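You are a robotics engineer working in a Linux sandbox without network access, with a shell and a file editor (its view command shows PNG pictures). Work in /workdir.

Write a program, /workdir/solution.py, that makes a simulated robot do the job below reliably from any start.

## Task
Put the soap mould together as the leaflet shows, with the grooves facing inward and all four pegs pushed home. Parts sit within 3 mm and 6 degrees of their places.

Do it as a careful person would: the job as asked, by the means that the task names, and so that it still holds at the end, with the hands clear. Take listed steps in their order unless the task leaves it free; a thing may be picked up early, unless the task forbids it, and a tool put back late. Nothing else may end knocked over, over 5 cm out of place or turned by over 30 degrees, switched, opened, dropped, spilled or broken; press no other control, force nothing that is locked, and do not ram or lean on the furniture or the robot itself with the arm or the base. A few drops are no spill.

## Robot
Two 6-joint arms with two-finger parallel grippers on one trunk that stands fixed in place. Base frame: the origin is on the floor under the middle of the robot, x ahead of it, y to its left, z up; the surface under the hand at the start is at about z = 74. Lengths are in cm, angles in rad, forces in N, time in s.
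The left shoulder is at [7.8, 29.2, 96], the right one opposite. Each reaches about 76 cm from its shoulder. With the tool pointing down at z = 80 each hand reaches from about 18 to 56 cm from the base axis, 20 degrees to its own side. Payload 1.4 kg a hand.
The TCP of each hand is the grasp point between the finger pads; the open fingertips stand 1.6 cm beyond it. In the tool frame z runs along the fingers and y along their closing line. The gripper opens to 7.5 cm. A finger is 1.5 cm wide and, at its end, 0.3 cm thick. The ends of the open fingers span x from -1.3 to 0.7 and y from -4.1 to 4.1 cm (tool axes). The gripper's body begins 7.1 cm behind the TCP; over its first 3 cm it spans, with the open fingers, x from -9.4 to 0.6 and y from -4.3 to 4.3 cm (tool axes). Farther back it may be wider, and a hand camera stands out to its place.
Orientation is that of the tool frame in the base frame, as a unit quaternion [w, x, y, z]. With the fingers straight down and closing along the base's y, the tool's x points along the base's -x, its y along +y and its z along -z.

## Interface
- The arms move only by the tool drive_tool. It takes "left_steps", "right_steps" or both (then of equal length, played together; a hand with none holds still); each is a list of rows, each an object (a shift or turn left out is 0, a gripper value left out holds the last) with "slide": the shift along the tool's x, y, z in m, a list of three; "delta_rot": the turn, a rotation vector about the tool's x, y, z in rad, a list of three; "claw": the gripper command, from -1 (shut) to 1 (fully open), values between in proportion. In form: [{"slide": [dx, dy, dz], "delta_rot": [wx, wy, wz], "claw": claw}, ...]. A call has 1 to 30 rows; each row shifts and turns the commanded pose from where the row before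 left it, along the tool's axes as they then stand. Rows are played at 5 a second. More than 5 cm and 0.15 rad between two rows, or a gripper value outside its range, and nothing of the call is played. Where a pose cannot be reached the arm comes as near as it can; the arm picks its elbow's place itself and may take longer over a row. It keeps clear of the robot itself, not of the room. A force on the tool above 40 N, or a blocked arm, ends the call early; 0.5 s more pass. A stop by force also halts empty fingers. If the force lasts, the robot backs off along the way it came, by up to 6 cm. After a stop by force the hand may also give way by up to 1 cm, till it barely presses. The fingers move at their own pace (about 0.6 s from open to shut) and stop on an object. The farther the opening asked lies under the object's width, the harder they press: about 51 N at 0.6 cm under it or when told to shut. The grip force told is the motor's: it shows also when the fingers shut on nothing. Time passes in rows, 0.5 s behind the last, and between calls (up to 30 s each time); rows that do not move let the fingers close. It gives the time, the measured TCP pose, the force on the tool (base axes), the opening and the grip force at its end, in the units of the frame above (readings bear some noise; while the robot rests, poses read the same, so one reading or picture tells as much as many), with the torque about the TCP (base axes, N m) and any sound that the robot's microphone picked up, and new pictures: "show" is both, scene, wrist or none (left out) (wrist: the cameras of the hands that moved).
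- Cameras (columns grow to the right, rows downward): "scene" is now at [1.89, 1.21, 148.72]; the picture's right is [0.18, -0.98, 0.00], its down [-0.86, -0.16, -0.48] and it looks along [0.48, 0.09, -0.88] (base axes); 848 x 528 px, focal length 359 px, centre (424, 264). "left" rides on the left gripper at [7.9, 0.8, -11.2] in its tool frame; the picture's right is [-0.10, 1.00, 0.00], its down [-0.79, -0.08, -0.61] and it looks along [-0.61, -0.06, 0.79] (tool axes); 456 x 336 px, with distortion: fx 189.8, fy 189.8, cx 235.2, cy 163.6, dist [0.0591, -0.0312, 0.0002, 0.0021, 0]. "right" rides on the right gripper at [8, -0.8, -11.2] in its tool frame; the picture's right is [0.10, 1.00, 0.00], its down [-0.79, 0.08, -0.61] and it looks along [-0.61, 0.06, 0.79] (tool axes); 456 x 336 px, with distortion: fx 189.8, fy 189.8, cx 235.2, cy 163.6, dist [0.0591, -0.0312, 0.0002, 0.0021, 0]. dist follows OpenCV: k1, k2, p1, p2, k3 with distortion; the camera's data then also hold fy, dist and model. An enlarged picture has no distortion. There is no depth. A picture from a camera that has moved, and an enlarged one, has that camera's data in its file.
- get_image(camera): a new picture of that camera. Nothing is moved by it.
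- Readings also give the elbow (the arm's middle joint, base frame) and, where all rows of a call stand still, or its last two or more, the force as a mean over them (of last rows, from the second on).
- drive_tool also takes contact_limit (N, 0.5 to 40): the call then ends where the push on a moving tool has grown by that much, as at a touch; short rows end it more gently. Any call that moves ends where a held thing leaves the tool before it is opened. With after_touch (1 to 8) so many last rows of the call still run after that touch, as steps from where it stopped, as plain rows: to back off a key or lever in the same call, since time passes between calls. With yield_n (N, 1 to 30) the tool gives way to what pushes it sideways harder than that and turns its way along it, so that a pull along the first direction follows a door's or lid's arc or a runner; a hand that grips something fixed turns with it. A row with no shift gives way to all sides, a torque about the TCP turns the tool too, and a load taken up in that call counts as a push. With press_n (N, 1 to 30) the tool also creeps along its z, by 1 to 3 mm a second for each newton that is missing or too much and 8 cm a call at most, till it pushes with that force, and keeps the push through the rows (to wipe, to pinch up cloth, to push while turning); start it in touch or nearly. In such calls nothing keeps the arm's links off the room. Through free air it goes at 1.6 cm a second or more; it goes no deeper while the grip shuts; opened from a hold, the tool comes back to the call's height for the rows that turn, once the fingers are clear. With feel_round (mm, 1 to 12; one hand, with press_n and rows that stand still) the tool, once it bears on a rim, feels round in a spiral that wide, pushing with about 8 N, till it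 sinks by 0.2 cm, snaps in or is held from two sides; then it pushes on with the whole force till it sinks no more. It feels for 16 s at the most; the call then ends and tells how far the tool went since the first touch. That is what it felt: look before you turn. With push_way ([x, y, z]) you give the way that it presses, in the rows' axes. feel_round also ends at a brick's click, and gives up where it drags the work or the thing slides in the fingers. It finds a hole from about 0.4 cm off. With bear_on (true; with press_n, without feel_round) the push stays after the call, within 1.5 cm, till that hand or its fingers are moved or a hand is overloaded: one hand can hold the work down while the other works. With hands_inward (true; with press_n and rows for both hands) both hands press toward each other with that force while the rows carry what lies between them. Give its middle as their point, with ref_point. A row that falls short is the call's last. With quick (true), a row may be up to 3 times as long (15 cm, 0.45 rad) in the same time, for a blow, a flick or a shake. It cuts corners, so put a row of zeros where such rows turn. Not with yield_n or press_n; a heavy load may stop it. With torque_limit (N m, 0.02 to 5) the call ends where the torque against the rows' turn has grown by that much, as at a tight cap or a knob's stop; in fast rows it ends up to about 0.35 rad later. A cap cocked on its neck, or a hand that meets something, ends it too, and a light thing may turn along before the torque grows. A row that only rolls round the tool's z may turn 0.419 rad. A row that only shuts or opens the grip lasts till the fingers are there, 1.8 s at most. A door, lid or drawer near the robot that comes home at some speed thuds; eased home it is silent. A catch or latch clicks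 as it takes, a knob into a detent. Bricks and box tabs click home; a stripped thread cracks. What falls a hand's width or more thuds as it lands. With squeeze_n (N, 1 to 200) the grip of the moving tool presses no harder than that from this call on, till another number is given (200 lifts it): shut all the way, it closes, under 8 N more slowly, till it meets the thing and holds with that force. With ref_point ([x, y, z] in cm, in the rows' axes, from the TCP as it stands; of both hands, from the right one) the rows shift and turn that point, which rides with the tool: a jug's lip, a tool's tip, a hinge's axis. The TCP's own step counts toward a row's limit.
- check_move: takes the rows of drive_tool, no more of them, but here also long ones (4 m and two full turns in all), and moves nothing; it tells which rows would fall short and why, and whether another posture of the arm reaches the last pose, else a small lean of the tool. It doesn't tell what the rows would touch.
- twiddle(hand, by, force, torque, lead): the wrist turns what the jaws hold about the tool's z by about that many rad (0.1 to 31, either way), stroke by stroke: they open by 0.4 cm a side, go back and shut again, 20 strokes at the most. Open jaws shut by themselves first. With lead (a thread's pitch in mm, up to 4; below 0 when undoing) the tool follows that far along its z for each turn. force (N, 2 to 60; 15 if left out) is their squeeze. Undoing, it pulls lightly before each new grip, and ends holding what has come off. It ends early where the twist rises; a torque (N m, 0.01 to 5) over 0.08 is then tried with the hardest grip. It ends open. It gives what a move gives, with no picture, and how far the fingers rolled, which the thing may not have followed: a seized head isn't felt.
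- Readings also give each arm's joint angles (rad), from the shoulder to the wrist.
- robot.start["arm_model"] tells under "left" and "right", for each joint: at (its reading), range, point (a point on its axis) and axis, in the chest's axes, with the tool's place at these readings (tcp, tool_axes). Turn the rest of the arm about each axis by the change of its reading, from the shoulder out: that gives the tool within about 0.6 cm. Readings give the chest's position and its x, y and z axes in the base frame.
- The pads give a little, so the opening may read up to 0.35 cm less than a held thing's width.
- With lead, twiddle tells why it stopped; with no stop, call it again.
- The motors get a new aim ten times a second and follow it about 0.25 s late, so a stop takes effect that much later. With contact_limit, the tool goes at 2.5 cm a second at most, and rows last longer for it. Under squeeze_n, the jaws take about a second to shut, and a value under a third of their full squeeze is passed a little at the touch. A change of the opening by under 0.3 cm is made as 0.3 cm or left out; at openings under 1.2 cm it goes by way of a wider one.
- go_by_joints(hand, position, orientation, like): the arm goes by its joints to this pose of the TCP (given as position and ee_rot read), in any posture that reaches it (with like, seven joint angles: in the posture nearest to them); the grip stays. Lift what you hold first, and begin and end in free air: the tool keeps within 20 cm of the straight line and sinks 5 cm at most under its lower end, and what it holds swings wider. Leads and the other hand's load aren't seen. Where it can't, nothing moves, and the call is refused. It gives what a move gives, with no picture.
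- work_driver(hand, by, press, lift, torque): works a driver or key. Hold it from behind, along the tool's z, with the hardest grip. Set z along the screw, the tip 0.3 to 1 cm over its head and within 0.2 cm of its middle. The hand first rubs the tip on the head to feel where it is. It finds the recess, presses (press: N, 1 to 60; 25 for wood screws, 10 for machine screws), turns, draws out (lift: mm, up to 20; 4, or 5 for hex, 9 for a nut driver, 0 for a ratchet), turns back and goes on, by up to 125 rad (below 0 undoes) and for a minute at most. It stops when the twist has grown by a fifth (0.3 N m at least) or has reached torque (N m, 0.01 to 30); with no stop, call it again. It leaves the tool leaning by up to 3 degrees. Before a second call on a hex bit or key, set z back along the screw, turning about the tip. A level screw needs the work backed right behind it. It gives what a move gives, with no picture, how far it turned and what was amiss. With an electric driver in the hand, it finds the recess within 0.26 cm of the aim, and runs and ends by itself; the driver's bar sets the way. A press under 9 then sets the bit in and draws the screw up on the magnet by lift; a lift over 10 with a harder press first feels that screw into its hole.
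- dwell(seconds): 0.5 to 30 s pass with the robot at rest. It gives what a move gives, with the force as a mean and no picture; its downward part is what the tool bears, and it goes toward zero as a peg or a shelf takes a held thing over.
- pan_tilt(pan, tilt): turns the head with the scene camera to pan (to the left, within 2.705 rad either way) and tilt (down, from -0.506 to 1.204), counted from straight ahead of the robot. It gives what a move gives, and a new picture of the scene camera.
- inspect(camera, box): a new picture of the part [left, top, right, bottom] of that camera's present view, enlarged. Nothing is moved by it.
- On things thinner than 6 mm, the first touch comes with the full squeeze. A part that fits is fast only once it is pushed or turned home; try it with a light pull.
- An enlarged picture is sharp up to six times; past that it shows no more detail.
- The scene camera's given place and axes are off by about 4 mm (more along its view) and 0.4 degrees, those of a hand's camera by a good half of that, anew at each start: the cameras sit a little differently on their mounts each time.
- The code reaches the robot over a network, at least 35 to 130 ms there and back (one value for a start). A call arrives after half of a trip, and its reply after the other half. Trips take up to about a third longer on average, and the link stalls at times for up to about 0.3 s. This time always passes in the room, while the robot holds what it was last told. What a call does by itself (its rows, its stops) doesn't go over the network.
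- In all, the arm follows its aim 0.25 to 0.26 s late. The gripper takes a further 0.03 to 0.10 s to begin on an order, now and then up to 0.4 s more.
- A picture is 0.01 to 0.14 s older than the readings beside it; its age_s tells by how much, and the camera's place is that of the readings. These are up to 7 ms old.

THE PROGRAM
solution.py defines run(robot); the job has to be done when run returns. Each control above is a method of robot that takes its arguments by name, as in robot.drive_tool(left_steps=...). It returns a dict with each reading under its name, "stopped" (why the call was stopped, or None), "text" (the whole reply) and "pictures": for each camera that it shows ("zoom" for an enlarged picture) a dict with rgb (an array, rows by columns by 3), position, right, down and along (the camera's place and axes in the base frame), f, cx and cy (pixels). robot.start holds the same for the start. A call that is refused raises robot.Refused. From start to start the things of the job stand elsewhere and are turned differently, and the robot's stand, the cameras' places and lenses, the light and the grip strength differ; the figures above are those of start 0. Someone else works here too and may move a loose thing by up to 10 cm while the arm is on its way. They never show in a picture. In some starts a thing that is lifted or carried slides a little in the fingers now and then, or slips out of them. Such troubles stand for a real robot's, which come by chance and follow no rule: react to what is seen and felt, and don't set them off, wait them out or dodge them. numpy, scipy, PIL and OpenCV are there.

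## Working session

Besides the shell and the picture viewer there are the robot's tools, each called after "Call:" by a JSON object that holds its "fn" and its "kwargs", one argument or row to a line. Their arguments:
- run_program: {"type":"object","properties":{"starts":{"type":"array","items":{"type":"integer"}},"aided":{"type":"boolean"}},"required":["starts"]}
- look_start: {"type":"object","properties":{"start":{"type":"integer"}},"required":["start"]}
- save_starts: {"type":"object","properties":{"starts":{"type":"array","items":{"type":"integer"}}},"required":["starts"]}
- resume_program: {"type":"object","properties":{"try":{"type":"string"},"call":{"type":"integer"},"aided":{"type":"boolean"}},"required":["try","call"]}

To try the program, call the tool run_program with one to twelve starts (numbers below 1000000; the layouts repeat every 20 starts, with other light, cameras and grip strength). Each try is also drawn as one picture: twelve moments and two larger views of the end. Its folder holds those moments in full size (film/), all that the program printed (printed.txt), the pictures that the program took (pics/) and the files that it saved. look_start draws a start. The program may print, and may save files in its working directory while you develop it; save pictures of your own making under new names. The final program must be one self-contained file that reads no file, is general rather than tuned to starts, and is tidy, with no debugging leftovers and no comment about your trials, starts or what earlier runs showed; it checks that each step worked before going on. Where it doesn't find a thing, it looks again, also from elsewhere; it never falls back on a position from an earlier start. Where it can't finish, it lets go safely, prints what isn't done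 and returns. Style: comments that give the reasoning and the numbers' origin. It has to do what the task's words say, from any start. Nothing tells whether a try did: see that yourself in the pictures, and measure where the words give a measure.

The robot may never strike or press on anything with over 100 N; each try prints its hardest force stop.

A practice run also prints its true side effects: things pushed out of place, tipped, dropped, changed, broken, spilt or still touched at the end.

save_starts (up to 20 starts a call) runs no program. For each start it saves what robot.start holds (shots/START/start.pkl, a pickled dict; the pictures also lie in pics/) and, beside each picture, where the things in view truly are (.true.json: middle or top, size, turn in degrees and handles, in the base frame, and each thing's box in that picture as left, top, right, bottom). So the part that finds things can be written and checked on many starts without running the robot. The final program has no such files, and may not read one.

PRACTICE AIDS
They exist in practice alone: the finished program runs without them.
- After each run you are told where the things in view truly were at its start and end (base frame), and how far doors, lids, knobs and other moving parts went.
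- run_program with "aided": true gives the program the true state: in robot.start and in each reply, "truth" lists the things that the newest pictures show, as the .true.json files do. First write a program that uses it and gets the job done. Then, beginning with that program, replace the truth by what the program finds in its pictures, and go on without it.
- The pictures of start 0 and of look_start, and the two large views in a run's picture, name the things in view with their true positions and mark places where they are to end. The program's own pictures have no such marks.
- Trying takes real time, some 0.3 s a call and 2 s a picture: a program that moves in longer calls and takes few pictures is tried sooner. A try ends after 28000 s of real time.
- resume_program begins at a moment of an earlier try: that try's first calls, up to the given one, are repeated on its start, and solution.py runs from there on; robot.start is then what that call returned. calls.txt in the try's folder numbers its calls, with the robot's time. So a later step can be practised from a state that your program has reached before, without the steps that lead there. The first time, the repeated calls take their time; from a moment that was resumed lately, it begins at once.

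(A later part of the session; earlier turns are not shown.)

```bash
cd /workdir && wc -l src/*.py dev/*.py && cat src/a_geom.py src/b_shape.py
```

```text
   153 src/a_geom.py
   171 src/b_shape.py
   104 src/c_parts.py
   243 src/d_fit.py
    71 src/e_survey.py
   139 src/f_arm.py
   260 src/g_world.py
   178 src/h_plan.py
   232 src/i_hands.py
    50 dev/ba.py
    47 dev/base0.py
    10 dev/build.py
    20 dev/cal0.py
    19 dev/cal1.py
    24 dev/cal2.py
    14 dev/chk.py
    16 dev/data.py
    15 dev/det0.py
    11 dev/det1.py
    21 dev/fake.py
    47 dev/fing.py
    30 dev/hooks.py
    17 dev/kin0.py
     7 dev/lib.py
     9 dev/mont.py
    15 dev/ortho.py
    15 dev/ortho2.py
    19 dev/plan0.py
    29 dev/shapes_p.py
     8 dev/viz.py
  1994 total
import collections
import functools
import itertools

import cv2
import numpy as np
from scipy.spatial import ConvexHull, cKDTree
from scipy.spatial.transform import Rotation

# ---------------------------------------------------------------------------
# Poses. A pose is a 4x4 matrix, lengths are in cm, angles in rad.
# ---------------------------------------------------------------------------

DEG = np.pi / 180
UP = np.array([0.0, 0.0, 1.0])


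def rot_x(a):
    c, s = np.cos(a), np.sin(a)
    return np.array([[1, 0, 0], [0, c, -s], [0, s, c]])


def rot_y(a):
    c, s = np.cos(a), np.sin(a)
    return np.array([[c, 0, s], [0, 1, 0], [-s, 0, c]])


def rot_z(a):
    c, s = np.cos(a), np.sin(a)
    return np.array([[c, -s, 0], [s, c, 0], [0, 0, 1]])


def rot_exp(v):
    return cv2.Rodrigues(np.asarray(v, float).reshape(3, 1))[0]


def rot_log(R):
    return Rotation.from_matrix(R).as_rotvec()


def pose(p=(0, 0, 0), R=None):
    T = np.eye(4)
    T[:3, 3] = p
    if R is not None:
        T[:3, :3] = R
    return T


def inv(T):
    return pose(-T[:3, :3].T @ T[:3, 3], T[:3, :3].T)


def apply(T, points):
    return np.asarray(points, float) @ T[:3, :3].T + T[:3, 3]


def shifted(T, d):
    """T moved by d along the room's axes; T may be an array of poses."""
    T = T.copy()
    T[..., :3, 3] += d
    return T


def nudged(T, step):
    """T shifted by step[:3] and turned by step[3:] about its own origin, in the room's axes."""
    return pose(T[:3, 3] + step[:3], rot_exp(step[3:]) @ T[:3, :3])


def step_between(A, B):
    """The step with nudged(A, step) == B."""
    return np.r_[B[:3, 3] - A[:3, 3], rot_log(B[:3, :3] @ A[:3, :3].T)]


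def apart(A, B):
    """Distance and angle between two poses."""
    step = step_between(A, B)
    return np.linalg.norm(step[:3]), np.linalg.norm(step[3:])


def yaw_of(T):
    return np.arctan2(T[1, 0], T[0, 0])


def tilt_of(T):
    return np.arccos(np.clip(T[2, 2], -1, 1))


def wrap(a):
    return (a + np.pi) % (2 * np.pi) - np.pi


def unit(v):
    v = np.asarray(v, float)
    return v / np.maximum(np.linalg.norm(v, axis=-1, keepdims=True), 1e-12)


# ---------------------------------------------------------------------------
# Arm kinematics. The link lengths are those of the robot's arm_model. Joints
# here are (heading, shoulder, elbow, wrist pitch, wrist side, roll), counted
# the same way for both arms.
# ---------------------------------------------------------------------------

ARM_ROOT = {"left": np.array([6.0, 30.0, 96.0]), "right": np.array([6.0, -30.0, 96.0])}
SHOULDER_OUT, UPPER_ARM, WRIST_LINK = 2.0, 26.4, 7.4
FOREARM, FOREARM_BEND = np.hypot(24.5, 6.0), np.arctan2(6.0, 24.5)
WRIST_TO_TCP = np.array([4.4, 0.0, 16.63])
JOINT_LOW = np.array([-2.583, -1.535, FOREARM_BEND, -1.535, -1.535, -2.059])
JOINT_HIGH = np.array([2.583, 2.059, 3.054, 1.535, 1.535, 2.059])


def arm_frames(side, q):
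    """Frames of the upper arm, forearm, wrist link and TCP."""
    heading = rot_z(q[0])
    upper = pose(ARM_ROOT[side] + heading[:, 0] * SHOULDER_OUT, heading @ rot_y(q[1]))
    fore = upper @ pose([0, 0, UPPER_ARM], rot_y(q[2] - FOREARM_BEND))
    wrist = fore @ pose([0, 0, FOREARM], rot_y(q[3] + FOREARM_BEND))
    tool = wrist @ pose([0, 0, WRIST_LINK], rot_x(q[4]) @ rot_z(q[5])) @ pose(WRIST_TO_TCP)
    return upper, fore, wrist, tool


def tool_pose(side, q):
    return arm_frames(side, q)[3]


def joints_for(side, T):
    """Elbow-up joint angles for one TCP pose or an array of them; NaN beyond the arm's length."""
    R = T[..., :3, :3]
    x, y, z = np.moveaxis(T[..., :3, 3] - R @ WRIST_TO_TCP - ARM_ROOT[side], -1, 0)
    heading = np.arctan2(y, x)
    c, s = np.cos(heading)[..., None], np.sin(heading)[..., None]
    ahead, across = c * R[..., 0, :] + s * R[..., 1, :], c * R[..., 1, :] - s * R[..., 0, :]
    aside = -np.arcsin(np.clip(across[..., 2], -1, 1))
    pitch = np.arctan2(ahead[..., 2], R[..., 2, 2]) % (2 * np.pi)
    roll = np.arctan2(across[..., 0], across[..., 1])
    out = np.hypot(x, y) - SHOULDER_OUT - WRIST_LINK * np.sin(pitch)
    up = z - WRIST_LINK * np.cos(pitch)
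    with np.errstate(invalid="ignore"):
        bend = np.arccos((out**2 + up**2 - UPPER_ARM**2 - FOREARM**2) / (2 * UPPER_ARM * FOREARM))
    shoulder = np.arctan2(out, up) - np.arctan2(FOREARM * np.sin(bend), UPPER_ARM + FOREARM * np.cos(bend))
    elbow = bend + FOREARM_BEND
    return np.stack([heading, shoulder, elbow, pitch - shoulder - elbow, aside, roll], -1)


def joint_margin(q):
    """How far the nearest joint is from its end; the nearly straight elbow counts as an end."""
    room = np.minimum(q - JOINT_LOW, JOINT_HIGH - q)
    room[..., 2] = np.minimum(0.5 * (q[..., 2] - JOINT_LOW[2]) - 0.1, room[..., 2])
    return np.nan_to_num(room.min(-1), nan=-1.0)


def downward(heading, pitch):
    """Tool axes with x toward heading and the fingers down; pitch swings the fingertips away from x."""
    return rot_z(heading) @ rot_x(np.pi) @ rot_y(-pitch)
# ---------------------------------------------------------------------------
# Shapes: convex pieces (for lines of sight and clearance) and sharp edges
# (for matching with pictures).
# ---------------------------------------------------------------------------

UNKNOWN, TABLE, RED_WOOD, PALE_WOOD, BROWN_WOOD, DARK_WOOD, WHITE, RACK_WOOD, ROBOT, HOLE = range(10)


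def box(x0, x1, y0, y1, z0, z1):
    return np.sort([[x0, y0, z0], [x1, y1, z1]], axis=0).astype(float)


def corners(b):
    return np.array(list(itertools.product(*b.T)))


def ring(x, y, z, r, n=12):
    a = np.arange(n) * 2 * np.pi / n
    return np.c_[x + r * np.cos(a), y + r * np.sin(a), np.full(n, z)]


class Shape:
    def __init__(self, material):
        self.material = material
        self.hulls, self.edges, self.rims, self.rounds, self.recesses = [], [], [], [], []

    def blocks(self, solid, cuts=(), shaded=True):
        """Add boxes with boxes cut out of them. Cuts lie in the shade unless told otherwise."""
        every = np.array(list(solid) + list(cuts))
        grid = [np.unique(every[:, :, k].round(4)) for k in range(3)]
        mid = np.stack(np.meshgrid(*[(g[1:] + g[:-1]) / 2 for g in grid], indexing="ij"), -1)

        def within(boxes):
            return sum((((mid > b[0]) & (mid < b[1])).all(-1) for b in boxes), np.zeros(mid.shape[:3])) > 0

        full = within(solid) & ~within(cuts)
        for axis in range(3):
            # A grid line is an edge where one or three of the four cells round it are filled.
            b, c = [k for k in range(3) if k != axis]
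            cells = np.pad(full.transpose(b, c, axis), 1).astype(int)
            sharp = (cells[1:, 1:] + cells[:-1, 1:] + cells[1:, :-1] + cells[:-1, :-1]) % 2
            change = np.diff(sharp, axis=2)
            for (i, j, first), (_, _, last) in zip(np.argwhere(change > 0), np.argwhere(change < 0)):
                ends = np.zeros((2, 3))
                ends[:, b], ends[:, c], ends[:, axis] = grid[b][i], grid[c][j], grid[axis][[first, last]]
                self.edges.append(ends)
        todo = full.copy()
        while todo.any():
            low = np.argwhere(todo)[0]
            high = low + 1
            for axis in (2, 0, 1):
                grow = np.eye(3, dtype=int)[axis]
                while high[axis] < full.shape[axis] and full[tuple(map(slice, low, high + grow))].all():
                    high = high + grow
            todo[tuple(map(slice, low, high))] = False
            self.hulls.append(corners(np.array([[g[i] for g, i in zip(grid, end)] for end in (low, high)])))
        if shaded:
            self.recesses += list(cuts)
        return self

    def hull(self, points):
        self.hulls.append(np.asarray(points, float))
        return self

    def loop(self, points, into=None):
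        (self.edges if into is None else into).extend(np.stack([points, np.roll(points, -1, 0)], 1))
        return self

    def turned(self, x, y, profile, creases=()):
        """Add an upright turned piece from (z, radius) pairs; creases lists the pairs that show as circles."""
        for (z0, r0), (z1, r1) in zip(profile, profile[1:]):
            if z1 > z0:
                self.hull(np.vstack([ring(x, y, z0, r0 * 1.01), ring(x, y, z1, r1 * 1.01)]))
                self.rounds.append((x, y, z0, z1, r0, r1))
        for k in creases:
            self.loop(ring(x, y, profile[k][0], profile[k][1] * 1.03))
        return self

    def bore(self, x, y, z, r):
        """Add the rim of a round hole in an upper face."""
        return self.loop(ring(x, y, z, r * 1.03), self.rims)

    def done(self):
        planes = [np.unique(ConvexHull(h).equations.round(4), axis=0) for h in self.hulls]
        most = max(map(len, planes))
        self.planes = np.array([np.vstack([p] + [p[:1]] * (most - len(p))) for p in planes], np.float32)
        self.vertices = np.vstack(self.hulls)
        self.bounds = np.array([self.vertices.min(0), self.vertices.max(0)])
        # Long edges are cut up, so that the part in view can be picked out, and are sampled more thinly.
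        pieces, sparse = [], []
        for a, b in self.edges:
            n = int(np.linalg.norm(b - a) / 1.5) + 1
            stops = np.linspace(a, b, n + 1)
            pieces += list(np.stack([stops[:-1], stops[1:]], 1))
            sparse += [n > 4] * n
        self.segments = np.array(pieces + self.rims).reshape(-1, 2, 3)
        self.sparse = np.array(sparse + [False] * len(self.rims), bool)
        self.is_rim = np.arange(len(self.segments)) >= len(pieces)
        # Points along the edges, some 5 mm apart, for telling how near other things come.
        along = [self.segments[:, 0] + share * (self.segments[:, 1] - self.segments[:, 0]) for share in (1 / 3, 2 / 3, 1)]
        points = np.vstack([self.vertices] + along)
        self.points = points[np.unique((points / 0.25).round(), axis=0, return_index=True)[1]]
        return self

    def outline(self, eye):
        """All edges, with the contour lines of the turned pieces as seen from eye."""
        lines = []
        for x, y, z0, z1, r0, r1 in self.rounds:
            to_eye = eye[:2] - [x, y]
            slope = (r1 - r0) / (z1 - z0)
            c = (r0 + slope * (eye[2] - z0)) / max(np.hypot(*to_eye), 1e-6)
            if abs(c) < 0.9:
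                for a in np.arctan2(to_eye[1], to_eye[0]) + np.array([-1, 1]) * np.arccos(c):
                    lines.append([[x + r * np.cos(a), y + r * np.sin(a), z] for z, r in ((z0, r0), (z1, r1))])
        no = np.zeros(len(lines), bool)
        return np.vstack([self.segments, np.reshape(lines, (-1, 2, 3))]), np.r_[self.sparse, no], np.r_[self.is_rim, no]

    def cast(self, eye, rays):
        """Distance along each unit ray to this shape (inf for a miss) and the normal there."""
        reach, normal = np.full(len(rays), np.inf), np.zeros((len(rays), 3))
        with np.errstate(divide="ignore", invalid="ignore"):
            t = (self.bounds[:, None] - eye) / rays
            near = np.flatnonzero(np.maximum(t.min(0).max(1), 0) <= t.max(0).min(1))
            if not len(near):
                return reach, normal
            n = self.planes[..., :3].transpose(1, 0, 2)
            slope = n @ rays[near].T.astype(np.float32)
            t = (-(n @ eye + self.planes[..., 3].T))[..., None].astype(np.float32) / slope
        entering = np.where(slope < 0, t, -np.inf)
        enter, leave = entering.max(0), np.where(slope >= 0, t, np.inf).min(0)
        enter[~((enter < leave) & (enter > 0))] = np.inf
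        piece, each = enter.argmin(0), np.arange(len(near))
        reach[near] = enter[piece, each]
        normal[near] = self.planes[piece, entering[:, piece, each].argmax(0), :3]
        return reach, normal

    def gap(self, points):
        """Distance of points from the shape, on the low side near corners; negative inside."""
        if not len(points):
            return np.zeros(0)
        planes = self.planes.transpose(1, 0, 2)
        return (planes[..., :3] @ points.T.astype(np.float32) + planes[..., 3:]).max(0).min(0)

    def in_recess(self, points):
        inside = np.zeros(len(points), bool)
        for b in self.recesses:
            inside |= ((points > b[0] - 0.01) & (points < b[1] + 0.01)).all(1)
        return inside


class Node:
    """A frame that rides on a parent: a part, a hand, a camera or a link of an arm."""

    def __init__(self, name, local, shape=None, parent=None):
        self.name, self.local, self.shape, self.parent = name, local, shape, parent

    @property
    def pose(self):
        return self.local if self.parent is None else self.parent.pose @ self.local

    @pose.setter
    def pose(self, T):
        self.local = T if self.parent is None else inv(self.parent.pose) @ T

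    def ride_on(self, parent):
        T = self.pose
        self.parent = parent
        self.pose = T

    def chain(self):
        return [self] + ([] if self.parent is None else self.parent.chain())
```

```bash
cd /workdir && cat src/c_parts.py src/d_fit.py
```

```text
# ---------------------------------------------------------------------------
# The parts. Each has x along its length, grooves facing +y and its origin in
# the middle of its underside. The sizes were measured by fitting these models
# to enlarged pictures.
# ---------------------------------------------------------------------------

BASE_TOP, POCKET_DEPTH = 1.8, 0.6
END_X, SIDE_Y = 12.92, 8.1             # middles of the mounted end and side boards
LONG_Y, SHORT_X = (-2.555, 2.555), (-7.368, -2.456, 2.456, 7.368)
PEG_Y, DOWEL_Y = 9.32, 5.1
TENON_TOP = 4.08                       # above the end board's underside
RACK_FLOOR, BLOCK_FLOOR, BLOCK_TOP = 0.6, 0.5, 2.75
SHORT_SLOTS, LONG_SLOTS = (-5.55, -1.85, 1.85, 5.55), (-2.1, 2.1)
BOTH = (-1, 1)


def end_board():
    shape = Shape(PALE_WOOD).blocks(
        [box(-7.41, 7.41, -0.9, 0.9, 0, 5.58), box(-10.59, 10.59, -0.9, 0.9, 2.1, TENON_TOP)],
        [box(x - 0.325, x + 0.325, 0.5, 1, -1, 6) for x in LONG_Y])
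    for s in BOTH:
        root = corners(box(s * 10.59, s * 10.59, -0.9, 0.9, 2.1, TENON_TOP))[[0, 1, 3, 2]]
        tip = corners(box(s * 11, s * 11, -0.68, 0.68, 2.31, 3.87))[[0, 1, 3, 2]]
        shape.hull(np.vstack([root, tip])).loop(tip).edges.extend(np.stack([root, tip], 1))
        shape.bore(s * PEG_Y, 0, TENON_TOP, 0.5)
        shape.turned(s * DOWEL_Y, 0, [(5.58, 0.42), (6.6, 0.42), (7.2, 0.25)], [2])
    return shape.done()


def rack(length, slots):
    width = slots[-1] + 1.58
    return Shape(RACK_WOOD).blocks([box(-length / 2, length / 2, -width, width, 0, 1.95)],
                                   [box(-9, 9, y - 0.37, y + 0.37, RACK_FLOOR, 3) for y in slots]).done()


def peg_block():
    shape = Shape(RACK_WOOD).blocks([box(-1.8, 1.8, -7, 7, 0, BLOCK_TOP)])
    for y in SHORT_SLOTS:
        shape.bore(0, y, BLOCK_TOP, 0.55)
    return shape.done()


SHAPES = {
    "base": Shape(RED_WOOD).blocks(
        [box(-16.5, 16.5, -11.5, 11.5, 0, BASE_TOP)],
        [box(s * END_X - 0.96, s * END_X + 0.96, -7.49, 7.49, BASE_TOP - POCKET_DEPTH, 2) for s in BOTH]).done(),
    "end board": end_board(),
    "side board": Shape(BROWN_WOOD).blocks(
        [box(-15.5, 15.5, -0.7, 0.7, 0, 5)],
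        [box(x - 0.325, x + 0.325, 0.3, 1, -1, 6) for x in SHORT_X]
        + [box(s * END_X - 0.99, s * END_X + 0.99, -1, 1, 1.42, 3.6) for s in BOTH]).done(),
    "peg": Shape(DARK_WOOD).turned(
        0, 0, [(0, 0.425), (5.6, 0.425), (5.6, 0.8), (7.19, 0.8), (7.4, 0.6)], [2, 3, 4]).done(),
    "long divider": Shape(WHITE).blocks(
        [box(-12.3, 12.3, -0.25, 0.25, 0, 5)], [box(x - 0.35, x + 0.35, -1, 1, 2.43, 6) for x in SHORT_X], False).done(),
    "short divider": Shape(WHITE).blocks(
        [box(-7.7, 7.7, -0.25, 0.25, 0, 5)], [box(x - 0.35, x + 0.35, -1, 1, -1, 2.57) for x in LONG_Y], False).done(),
    "batten": Shape(DARK_WOOD).blocks([box(-14.5, 14.5, -1, 1, 0, 1.3)])
    .bore(-END_X, 0, 1.3, 0.49).bore(END_X, 0, 1.3, 0.49).done(),
    "long rack": rack(14, LONG_SLOTS),
    "short rack": rack(10, SHORT_SLOTS),
    "peg block": peg_block(),
}


# ---------------------------------------------------------------------------
# The robot's own shape, read off pictures of it: good to a millimetre at the
# fingertips and to about a centimetre up the arm.
# ---------------------------------------------------------------------------

FINGER_FRONT = 0.67
FINGER_SECTIONS = (   # z, back edge in x, thickness
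    (1.6, -0.39, 0.28), (0.6, -1.36, 0.47), (-0.6, -2.21, 0.65), (-2.0, -3.11, 1.13),
    (-4.3, -6.3, 2.15), (-5.4, -9.4, 2.5), (-7.2, -9.4, 2.5))


def finger(side):
    """One finger, with its pad in the plane y = 0 and its back toward side * y."""
    shape = Shape(ROBOT)
    cuts = [corners(box(back, FINGER_FRONT, 0, side * thick, z, z)) for z, back, thick in FINGER_SECTIONS]
    for a, b in zip(cuts, cuts[1:]):
        shape.hull(np.vstack([a, b]))
    # Its outline as the hand's camera sees it: down the outer front edge, round the tip, up the pad's back edge.
    near_tip = FINGER_SECTIONS[:4]
    outline = np.array([(FINGER_FRONT, side * thick, z) for z, _, thick in near_tip[::-1]]
                       + [(FINGER_FRONT, 0, near_tip[0][0])] + [(back, 0, z) for z, back, _ in near_tip])
    shape.edges.extend(np.stack([outline[:-1], outline[1:]], 1))
    return shape.done()


def link(*boxes):
    shape = Shape(ROBOT)
    for b in boxes:
        shape.hull(corners(b))
    return shape


FINGERS = {side: finger(side) for side in BOTH}
PALM = link(box(-9.4, 0.7, -4.3, 4.3, -9.2, -6.3), box(7, 9.9, -2.1, 2.1, -13.2, -10.2),
            box(-2, 8, -1.5, 1.5, -12.7, -11.4), box(-9.4, -6, -2, 2, -11.5, -9)
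            ).hull(np.vstack([ring(-4.4, 0, -9, 3.1, 8), ring(-4.4, 0, -17, 3.1, 8)])).done()
WRIST = link(box(-4, 4, -4.2, 4.2, -3.8, 10.5), box(-9.5, -4, -3.4, 3.4, 2, 11)).done()
FOREARM_LINK = link(box(-4.5, 4.5, -3.8, 3.8, 4, FOREARM), box(-6, 5, -5.5, 5.5, -4.5, 7)).done()
UPPER_LINK = link(box(-4, 4, -5, 5, -4, UPPER_ARM)).done()
# ---------------------------------------------------------------------------
# Measuring poses: the edges of the models are laid over pictures and the
# frames in doubt are moved until they match.
# ---------------------------------------------------------------------------

# Each material's colour on a level face relative to the table top, as (brightness, red over green,
# yellow over blue) in log units, and the spread of these. Measured in pictures from all three cameras.
TINTS = np.array([
    [0.00, 0.00, 0.00],     # unknown
    [-0.25, 0.02, 0.02],    # table, which is shaded next to the parts
    [-0.34, 0.49, 0.45],    # base
    [0.05, 0.32, 0.37],     # end boards
    [-0.32, 0.40, 0.47],    # side boards
    [-0.52, 0.38, 0.32],    # pegs and battens
    [0.32, 0.15, 0.05],     # dividers
    [-0.30, 0.27, 0.31],    # racks
    [-0.60, 0.15, 0.00],    # grippers
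    [-0.90, 0.33, 0.35],    # holes
])
TINT_SPREAD = np.array([
    [9.0, 9.0, 9.0], [0.5, 0.07, 0.09], [0.3, 0.09, 0.13], [0.3, 0.09, 0.13], [0.35, 0.09, 0.14],
    [0.3, 0.10, 0.13], [0.35, 0.07, 0.09], [0.4, 0.09, 0.13], [0.45, 0.07, 0.1], [0.7, 0.3, 0.3]])
WALL_SHADE, RECESS_SHADE = -0.48, -0.38   # the light comes from above
TABLE_Z = 74.0


def tint_of(rgb):
    r, g, b = np.moveaxis(np.log(np.asarray(rgb, np.float32) + 12), -1, 0)
    return np.stack([(r + g + b) / 3, r - g, (r + g) / 2 - b], -1)


def table_tint(rgb):
    """Tint of the green table top in a picture, or None if too little of it shows."""
    tint = tint_of(cv2.blur(rgb, (3, 3))[::4, ::4]).reshape(-1, 3)
    green = tint[(tint[:, 1] < -0.07) & (tint[:, 1] > -0.35) & (abs(tint[:, 1] * 0.4 + tint[:, 2] + 0.06) < 0.16)]
    if len(green) < 0.04 * len(tint):
        return None
    return np.median(green[green[:, 0] >= np.percentile(green[:, 0], 30)], axis=0)


class View:
    """A picture without distortion and the frame of the camera that took it."""

    def __init__(self, picture, camera, table):
        self.camera, self.table, self.rgb = camera, table, picture["rgb"]
        self.f = picture["f"]
        self.centre = np.array([picture["cx"], picture["cy"]]) - 0.5
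        self.size = np.array(self.rgb.shape[1::-1])
        self.smooth = cv2.GaussianBlur(self.rgb.astype(np.float32), (0, 0), 0.6)

    def pixels(self, points):
        """Pixels and depths of points in the room."""
        local = apply(inv(self.camera.pose), points)
        return local[..., :2] / np.maximum(local[..., 2:], 1e-3) * self.f + self.centre, local[..., 2]

    def rays(self, uv):
        return unit(np.c_[(uv - self.centre) / self.f, np.ones(len(uv))]) @ self.camera.pose[:3, :3].T

    def shows(self, uv, border=3):
        return ((uv > border) & (uv < self.size - 1 - border)).all(-1)

    def colours(self, uv):
        return cv2.remap(self.smooth, uv.astype(np.float32), None, cv2.INTER_LINEAR, borderMode=cv2.BORDER_REPLICATE)


def look_along(eye, rays, things):
    """What the rays from eye meet: distance, material and how much it lies in the shade."""
    with np.errstate(divide="ignore"):
        reach = np.where(rays[:, 2] < 0, (TABLE_Z - eye[2]) / rays[:, 2], np.inf)
    material = np.where(reach < 150, TABLE, UNKNOWN)
    normal, shade = np.tile(UP, (len(rays), 1)), np.zeros(len(rays))
    for thing in things:
        T = thing.pose
        own_eye, own_rays = apply(inv(T), eye), rays @ T[:3, :3]
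        t, n = thing.shape.cast(own_eye, own_rays)
        hit = np.flatnonzero(t < reach)
        reach[hit], normal[hit], material[hit] = t[hit], n[hit] @ T[:3, :3].T, thing.shape.material
        shade[hit] = RECESS_SHADE * thing.shape.in_recess(own_eye + own_rays[hit] * t[hit, None])
    return reach, material, normal, shade + WALL_SHADE * (1 - np.clip(normal[:, 2], 0, 1))


class Marks:
    """Points on the visible model edges in one view, with the picture's edges found across each."""

    PEAKS = 4

    def __init__(self, view, parts, things, spacing):
        self.view, self.parts = view, parts
        eye = view.camera.pose[:3, 3]
        rows = [self._sample(part, k, eye, spacing) for k, part in enumerate(parts)]
        points, along, rim, owner = (np.concatenate(column) for column in zip(*rows))
        uv, depth = view.pixels(points)
        across = along[:, ::-1] * [1, -1]
        rays = view.rays(np.vstack([uv, uv - 1.8 * across, uv + 1.8 * across]))
        found = look_along(eye, rays, things)
        reach, material, normal, shade = (a.reshape(3, len(uv), *a.shape[1:]) for a in found)
        distance = np.linalg.norm(points - eye, axis=1)
        material[2, rim] = HOLE
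        differs = (material[1] != material[2]) | ((normal[1] * normal[2]).sum(1) < 0.9) | (shade[1] != shade[2])
        differs |= abs(reach[1] - reach[2]) > 1.5
        own = np.array([part.shape.material for part in parts])[owner]
        # The robot's model is rough, so edges that run beside it are left out.
        keep = (reach[0] > distance - 0.2) & differs & ((material != ROBOT).all(0) | (own == ROBOT))
        keep &= (reach[1:] > distance - 1.0).all(0)
        self.points, self.uv, self.depth, self.owner = points[keep], uv[keep], depth[keep], owner[keep]
        self.across, self.material, self.shade = across[keep], material[1:, keep], shade[1:, keep]

    def _sample(self, part, k, eye, spacing):
        T = part.pose
        segments, sparse, rim = part.shape.outline(apply(inv(T), eye))
        segments = apply(T, segments)
        uv, depth = self.view.pixels(segments)
        length = np.linalg.norm(uv[:, 1] - uv[:, 0], axis=1)
        good = (depth.min(1) > 2) & self.view.shows(uv, -20).any(1) & (length > 1.5)
        count = np.where(good, np.maximum(np.round(length / spacing / (1 + sparse)), 1), 0).astype(int)
        index = np.repeat(np.arange(len(count)), count)
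        share = (np.arange(len(index)) - (np.cumsum(count) - count)[index] + 0.5) / count[index]
        points = segments[index, 0] + share[:, None] * (segments[index, 1] - segments[index, 0])
        inside = self.view.shows(self.view.pixels(points)[0])
        index = index[inside]
        along = unit(uv[index, 1] - uv[index, 0])
        return points[inside], along, rim[index], np.full(len(index), k)

    def slopes(self, free):
        """Pixels across each edge per step of each free frame, in that frame's own axes."""
        view = self.view
        R = view.camera.pose[:3, :3]
        lean = ((self.uv - view.centre) * self.across).sum(1) / view.f
        pull = np.c_[self.across, -lean] @ R.T * (view.f / self.depth)[:, None]
        J = np.zeros((len(pull), 6 * len(free)))
        for k, node in enumerate(free):
            moves = np.array([node in part.chain() for part in self.parts], float)[self.owner]
            moves -= node in view.camera.chain()
            if moves.any():
                T = node.pose
                own = pull @ T[:3, :3] * moves[:, None]
                J[:, 6 * k:6 * k + 6] = np.c_[own, np.cross(apply(inv(T), self.points), own)]
        return J

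    def search(self, radius):
        """Find the best edges within radius pixels across each mark: offsets and how well they suit."""
        count = len(self.uv)
        if not count:
            self.offset = self.suits = np.zeros((0, self.PEAKS))
            return
        steps = np.arange(-radius - 3, radius + 4)
        line = self.uv[:, None] + steps[:, None] * self.across[:, None]
        along = self.across[:, None, ::-1] * [1, -1]
        colour = sum(self.view.colours(line + k * along) for k in (-1.2, 0, 1.2)) / 3
        change = np.linalg.norm(colour[:, 2:] - colour[:, :-2], axis=2)[:, 1:-1]
        before, here, after = change[:, :-2], change[:, 1:-1], change[:, 2:]
        tint = tint_of(colour) - self.view.table
        sides = tint[:, 1:-5], tint[:, 5:-1]
        contrast = here / (colour[:, 3:-3].mean(2) + 30)
        suits = contrast**2 / (contrast**2 + 0.09**2) * ((here > before) & (here >= after))
        for seen, material, shade in zip(sides, self.material, self.shade):
            expected = TINTS[material] + shade[:, None] * [1, 0, 0]
            off = (((seen - expected[:, None]) / TINT_SPREAD[material][:, None]) ** 2).sum(2)
            suits *= 0.08 + 0.92 * np.exp(-0.25 * off)
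        # Within one material only the shading tells the sides apart, and it tells which is darker.
        darker = np.sign(self.shade[0] - self.shade[1]) * (self.material[0] == self.material[1])
        darker = np.where(self.material[1] == HOLE, 1, darker)
        suits *= np.where(darker[:, None] * (sides[0][..., 0] - sides[1][..., 0]) < 0, 0.15, 1)
        suits *= self.view.shows(line[:, 3:-3], 2)
        best = np.argsort(-suits, axis=1)[:, :self.PEAKS]
        a, b, c, self.suits = (np.take_along_axis(v, best, 1) for v in (before, here, after, suits))
        self.offset = best - radius + np.clip(0.5 * (c - a) / np.maximum(2 * b - a - c, 1e-3), -0.5, 0.5)

    def support(self):
        """For each mark, how good an edge lies right under it (0 to 1)."""
        return (self.suits * np.exp(-0.5 * (self.offset / 1.0) ** 2)).max(1, initial=0)


def own_step(A, B):
    D = inv(A) @ B
    return np.r_[D[:3, 3], rot_log(D[:3, :3])]


class Fit:
    """Moves the frames in `doubt` until the parts' edges match the views.

    doubt maps each frame to its spread along and about its own axes. Afterwards the fit tells how
    well each part is borne out by the pictures and how firmly its pose is fixed.
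    """

    EDGE_PX = 0.7       # scatter of a found edge about its model
    SHARED = 6.0        # neighbouring marks share their errors, so they count for less than they number
    STRAY = 0.12        # weight of "no edge here" beside the edges found

    def __init__(self, views, parts, things, doubt, starts=1, rounds=3, spacing=6):
        self.views, self.parts, self.things, self.free = views, parts, things, list(doubt)
        self.prior = [node.local for node in self.free]
        self.spread = np.concatenate([np.broadcast_to(doubt[node], 6) for node in self.free])
        self.spacing, self.random = spacing, np.random.default_rng(0)
        for k in range(rounds):
            self._round(0.4**k if k < rounds - 1 else 0.0, starts if k < 2 and k < rounds - 1 else 1)
        self._mark(lambda J: 3)

    def _mark(self, radius_for):
        self.marks = [Marks(view, self.parts, self.things, self.spacing) for view in self.views]
        slopes = [marks.slopes(self.free) for marks in self.marks]
        for marks, J in zip(self.marks, slopes):
            marks.search(radius_for(J) if len(J) else 3)
        return np.vstack(slopes)

    def _round(self, width, starts):
        def blur(J):
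            return width * np.sqrt(J**2 @ self.spread**2)

        J = self._mark(lambda J: int(np.clip(2.2 * np.percentile(blur(J), 80) + 4, 4, 45)))
        offset = np.vstack([marks.offset for marks in self.marks]).astype(np.float32)
        suits = np.vstack([marks.suits for marks in self.marks]).astype(np.float32)
        drift = np.concatenate([own_step(T, node.local) for T, node in zip(self.prior, self.free)])
        stiffness = self.spread**-2.0
        steps = self.random.normal(size=(starts, len(drift))) * self.spread * width
        steps[0] = 0
        first = np.minimum(blur(J) * (0.7 if starts == 1 else 0.35), 10)
        for narrowing in (1, 0.75, 0.55, 0.4, 0.27, 0.17, 0.1, 0, 0):
            # Each mark is drawn softly to the edges near it; "near" narrows as the fit settles.
            scatter = (self.EDGE_PX**2 + (first * narrowing) ** 2).astype(np.float32)
            miss = offset - (steps @ J.T).astype(np.float32)[..., None]
            weight = suits * np.exp(miss**2 * (-0.5 / scatter[:, None]))
            total = weight.sum(2)
            scale = 1 / ((total + self.STRAY) * scatter * self.SHARED)
            normal = (J.T * (total * scale)[:, None]) @ J + np.diag(stiffness)
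            pull = ((weight * miss).sum(2) * scale) @ J - (steps + drift) * stiffness
            steps = steps + np.linalg.solve(normal, pull[..., None])[..., 0]
        merit = np.log(total + self.STRAY).sum(1) / self.SHARED - 0.5 * (steps + drift) ** 2 @ stiffness
        best = merit.argmax()
        self.covariance = np.linalg.inv(normal[best])
        for node, step in zip(self.free, steps[best].reshape(-1, 6)):
            node.local = node.local @ pose(step[:3], rot_exp(step[3:]))

    def support(self, part=None, view=None):
        """Mean support and number of the visible marks, of one part or all, in one view or all."""
        found = [marks.support()[slice(None) if part is None else marks.owner == self.parts.index(part)]
                 for marks in self.marks if view in (None, marks.view)]
        found = np.concatenate(found)
        return (found.mean() if len(found) else 0.0), len(found)

    def uncertainty(self, node):
        k = 6 * self.free.index(node)
        return np.sqrt(np.diag(self.covariance)[k:k + 6])
```

```bash
cd /workdir && cat src/e_survey.py src/f_arm.py
```

```text
# ---------------------------------------------------------------------------
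# Searching the table in the pictures of the head camera.
# ---------------------------------------------------------------------------

class TableMap:
    """The head camera's pictures, redrawn as if seen from straight above."""

    PX = 4                                  # pixels per cm
    LOW, HIGH = np.array([12.0, -64.0]), np.array([92.0, 94.0])

    def __init__(self, views):
        self.views, self.layers = views, {}
        self.xy = np.stack(np.meshgrid(*[np.arange(a, b, 1 / self.PX) for a, b in zip(self.LOW, self.HIGH)],
                                       indexing="ij"), -1)

    def tints(self, height):
        """Tints relative to the table top. Faces at this height above it show in their true places."""
        if height not in self.layers:
            points = np.dstack([self.xy, np.full(self.xy.shape[:2], TABLE_Z + height)])
            layer, inmost = np.zeros(points.shape, np.float32), np.zeros(points.shape[:2])
            for view in self.views:
                uv = view.pixels(points)[0].astype(np.float32)
                border = np.minimum(uv, view.size - 1 - uv).min(-1)
                use = border > inmost
                seen = cv2.remap(cv2.GaussianBlur(view.rgb, (0, 0), 1.0), uv, None, cv2.INTER_LINEAR)
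                layer[use], inmost[use] = tint_of(seen[use]) - view.table, border[use]
            self.layers[height] = layer
        return self.layers[height]

    def likeness(self, height, material):
        off = (((self.tints(height) - TINTS[material]) / TINT_SPREAD[material]) ** 2).sum(-1)
        return np.exp(-0.25 * off).astype(np.float32)

    @functools.lru_cache(maxsize=8)
    def rectangles(self, length, width, height, material):
        """The likeliest places (x, y, yaw) of a level face of this size and material, best first."""
        layer = np.dstack([self.tints(height) * np.float32([1, 3, 2]), self.likeness(height, material)])
        long, wide = length * self.PX, width * self.PX
        middle = np.array(layer.shape[1::-1]) / 2

        def edges(image, dx, dy):
            square = cv2.transform(cv2.Sobel(image, cv2.CV_32F, dx, dy, scale=0.25) ** 2, np.float32([[1, 1, 1, 0]]))
            return square / (square + 0.2**2)

        def moved(image, dx, dy):
            return cv2.warpAffine(image, np.float32([[1, 0, dx], [0, 1, dy]]), image.shape[::-1])

        found = []
        for yaw in np.arange(0, 180, 2) * DEG:
            # Turned so that the face's length runs along the rows, its sides and ends are sums over boxes.
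            R = np.array([[np.sin(yaw), np.cos(yaw)], [np.cos(yaw), -np.sin(yaw)]])
            size = (2 * abs(R) @ middle).astype(int)
            turned = cv2.warpAffine(layer, np.c_[R, size / 2 - R @ middle], tuple(size))
            ends, sides = edges(turned, 1, 0), edges(turned, 0, 1)
            sides = np.maximum(cv2.blur(sides - 0.5 * ends, (int(long) | 1, 1)), 0)
            ends = cv2.blur(ends, (3, int(wide) | 1))
            score = cv2.blur(turned[..., 3], (int(long) | 1, max(int(wide) - 2, 0) | 1))
            score *= np.sqrt((moved(sides, 0, wide / 2) + 0.05) * (moved(sides, 0, -wide / 2) + 0.05))
            score *= 0.5 + moved(ends, long / 2, 0) + moved(ends, -long / 2, 0)
            peaks = np.argwhere((score == cv2.dilate(score, np.ones((5, 9)))) & (score > 0.05))
            places = ((peaks[:, ::-1] - size / 2) @ R + middle)[:, ::-1] / self.PX + self.LOW
            found += [(s, *p, yaw) for s, p in zip(score[tuple(peaks.T)], places)]
        kept = []
        for _, x, y, yaw in sorted(found, reverse=True):
            place = pose([x, y, TABLE_Z], rot_z(yaw))
            gaps = [abs(apply(inv(other), place[:3, 3])) for other in kept]
            if not any(gap[0] < 2.5 and gap[1] < 0.8 for gap in gaps):
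                kept.append(place)
            if len(kept) == 12:
                break
        return kept
# ---------------------------------------------------------------------------
# One arm. Its readings come from the motors and are some degrees off, so the
# class keeps the last error that a camera showed and takes goals as true poses.
# ---------------------------------------------------------------------------

class Trouble(Exception):
    """A step did not go as planned."""


FULL_OPENING = 7.5


def camera_pose(picture):
    u, _, v = np.linalg.svd(np.c_[picture["right"], picture["down"], picture["along"]])
    return pose(picture["position"], u @ v)


class Arm:
    ROW_CM, ROW_RAD = 3.5, 0.13     # a little under the limits of drive_tool

    def __init__(self, robot, side):
        self.robot, self.side = robot, side
        self.sign = 1 if side == "left" else -1
        self.hand = Node(side + " hand", np.eye(4), PALM)
        self.fingers = [Node("finger", np.eye(4), FINGERS[s], self.hand) for s in BOTH]
        self.links = [Node("link", np.eye(4), shape) for shape in (UPPER_LINK, FOREARM_LINK, WRIST)]
        self.error, self.unseen = np.eye(4), 100.0
        self.load = self.grip = self.reading = None
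        self.note(robot.start)
        self.aim = self.reading
        self.picture = robot.start["pictures"][side]
        self.mount = inv(self.reading) @ camera_pose(self.picture)
        self.camera = Node(side + " camera", self.mount, parent=self.hand)
        self.table = None

    @property
    def body(self):
        return [self.hand] + self.fingers + self.links

    def _wrist(self, T):
        """The frame in which the error of the readings changes least: at the wrist, facing along the arm."""
        W = np.zeros_like(T) + np.eye(4)
        W[..., :3, 3] = T[..., :3, 3] - T[..., :3, :3] @ WRIST_TO_TCP
        W[..., :3, 0] = unit((W[..., :3, 3] - ARM_ROOT[self.side]) * [1, 1, 0])
        W[..., :3, 1] = np.cross(UP, W[..., :3, 0])
        return W

    def truly(self, reading):
        W = self._wrist(reading)
        return W @ self.error @ inv(W) @ reading

    def reading_for(self, T, rounds=3):
        """The reading at which the hand truly has the pose T; T may be an array of poses."""
        reading = T
        for _ in range(rounds):
            W = self._wrist(reading)
            reading = W @ inv(self.error) @ np.linalg.inv(W) @ T
        return reading

    def joints_for(self, T):
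        return joints_for(self.side, self.reading_for(T, 1))

    def note(self, reply):
        """Take over the readings of a reply."""
        w, x, y, z = reply[self.side + "_ee_rot"]
        reading = pose(reply[self.side + "_position"], Rotation.from_quat([x, y, z, w]).as_matrix())
        if self.reading is not None:
            self.unseen += np.dot(apart(self.reading, reading), [1, 20])
        self.reading = reading
        j = reply[self.side + "_joint angles"]
        self.joints = np.array([j[0], j[1], j[3], j[4], j[5] - np.pi / 2, j[6]]) * np.where([1, 0, 0, 0, 1, 1], -self.sign, 1)
        self.gap, self.force = reply[self.side + "_finger_gap"], np.array(reply[self.side + "_ft_force"])
        self.hand.local = self.truly(reading)
        for s, node in zip(BOTH, self.fingers):
            node.local = pose([0, s * self.gap / 2, 0])
        for node, frame in zip(self.links, arm_frames(self.side, self.joints)):
            node.local = frame

    def seen(self):
        """The hand's frame has just been measured: keep the error that this shows."""
        W = self._wrist(self.reading)
        self.error, self.unseen = inv(W) @ self.hand.pose @ inv(self.reading) @ W, 0.0

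    def doubt(self):
        """How far the hand may lie from where it is believed; this grows as it moves unseen."""
        share = min(self.unseen / 100, 1)
        return np.repeat([0.12 + 0.7 * share, (0.4 + 2.4 * share) * DEG], 3)

    def play(self, poses, opening=None, **options):
        """Drive through poses given as readings. Returns why the arm stopped early, if it did."""
        for first in range(0, len(poses), 30):
            rows = []
            for T in poses[first:first + 30]:
                step = own_step(self.aim, T)
                rows.append({"slide": (step[:3] / 100).tolist(), "delta_rot": step[3:].tolist()})
                if opening is not None:
                    rows[-1]["claw"] = float(np.clip(2 * opening / FULL_OPENING - 1, -1, 1))
                self.aim = T
            reply = self.robot.drive_tool(**{self.side + "_steps": rows}, **options)
            self.note(reply)
            if reply["stopped"]:
                self.aim = self.reading
                return reply["stopped"]
        return None

    def spaced(self, along, row_cm=ROW_CM):
        """Poses along a curve from 0 to 1, starting and ending gently, as few as the row limits allow."""
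        count = 1
        while True:
            share = np.linspace(0, 1, count + 1)
            poses = [along(s) for s in (share + share**2 * (3 - 2 * share)) / 2]
            worst = (np.array([apart(a, b) for a, b in zip(poses, poses[1:])]) / [row_cm, self.ROW_RAD]).max()
            if worst <= 1:
                return poses[1:]
            count = max(count + 1, int(count * worst))

    def straight(self, start, goal, row_cm=ROW_CM):
        step = step_between(start, goal)
        return self.spaced(lambda share: nudged(start, step * share), row_cm)

    def swung(self, start, goal):
        """Poses between two sets of joint angles; unlike a straight line they are all within reach."""
        return self.spaced(lambda share: tool_pose(self.side, start + (goal - start) * share))

    def move(self, *goals, free=True, row_cm=2.0, **options):
        """Move in straight lines through true poses.

        A free hand rests where it is commanded, so the move is counted from its reading, which also takes
        out any lag. A hand that touches something is off its command, and the move is counted from that.
        """
        if free:
            self.aim = self.reading
        poses = [self.aim]
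        for goal in goals:
            poses += self.straight(poses[-1], self.reading_for(goal), row_cm)
        return self.play(poses[1:], **options)

    def set_opening(self, opening):
        return self.play([self.aim] * 2, opening)
```

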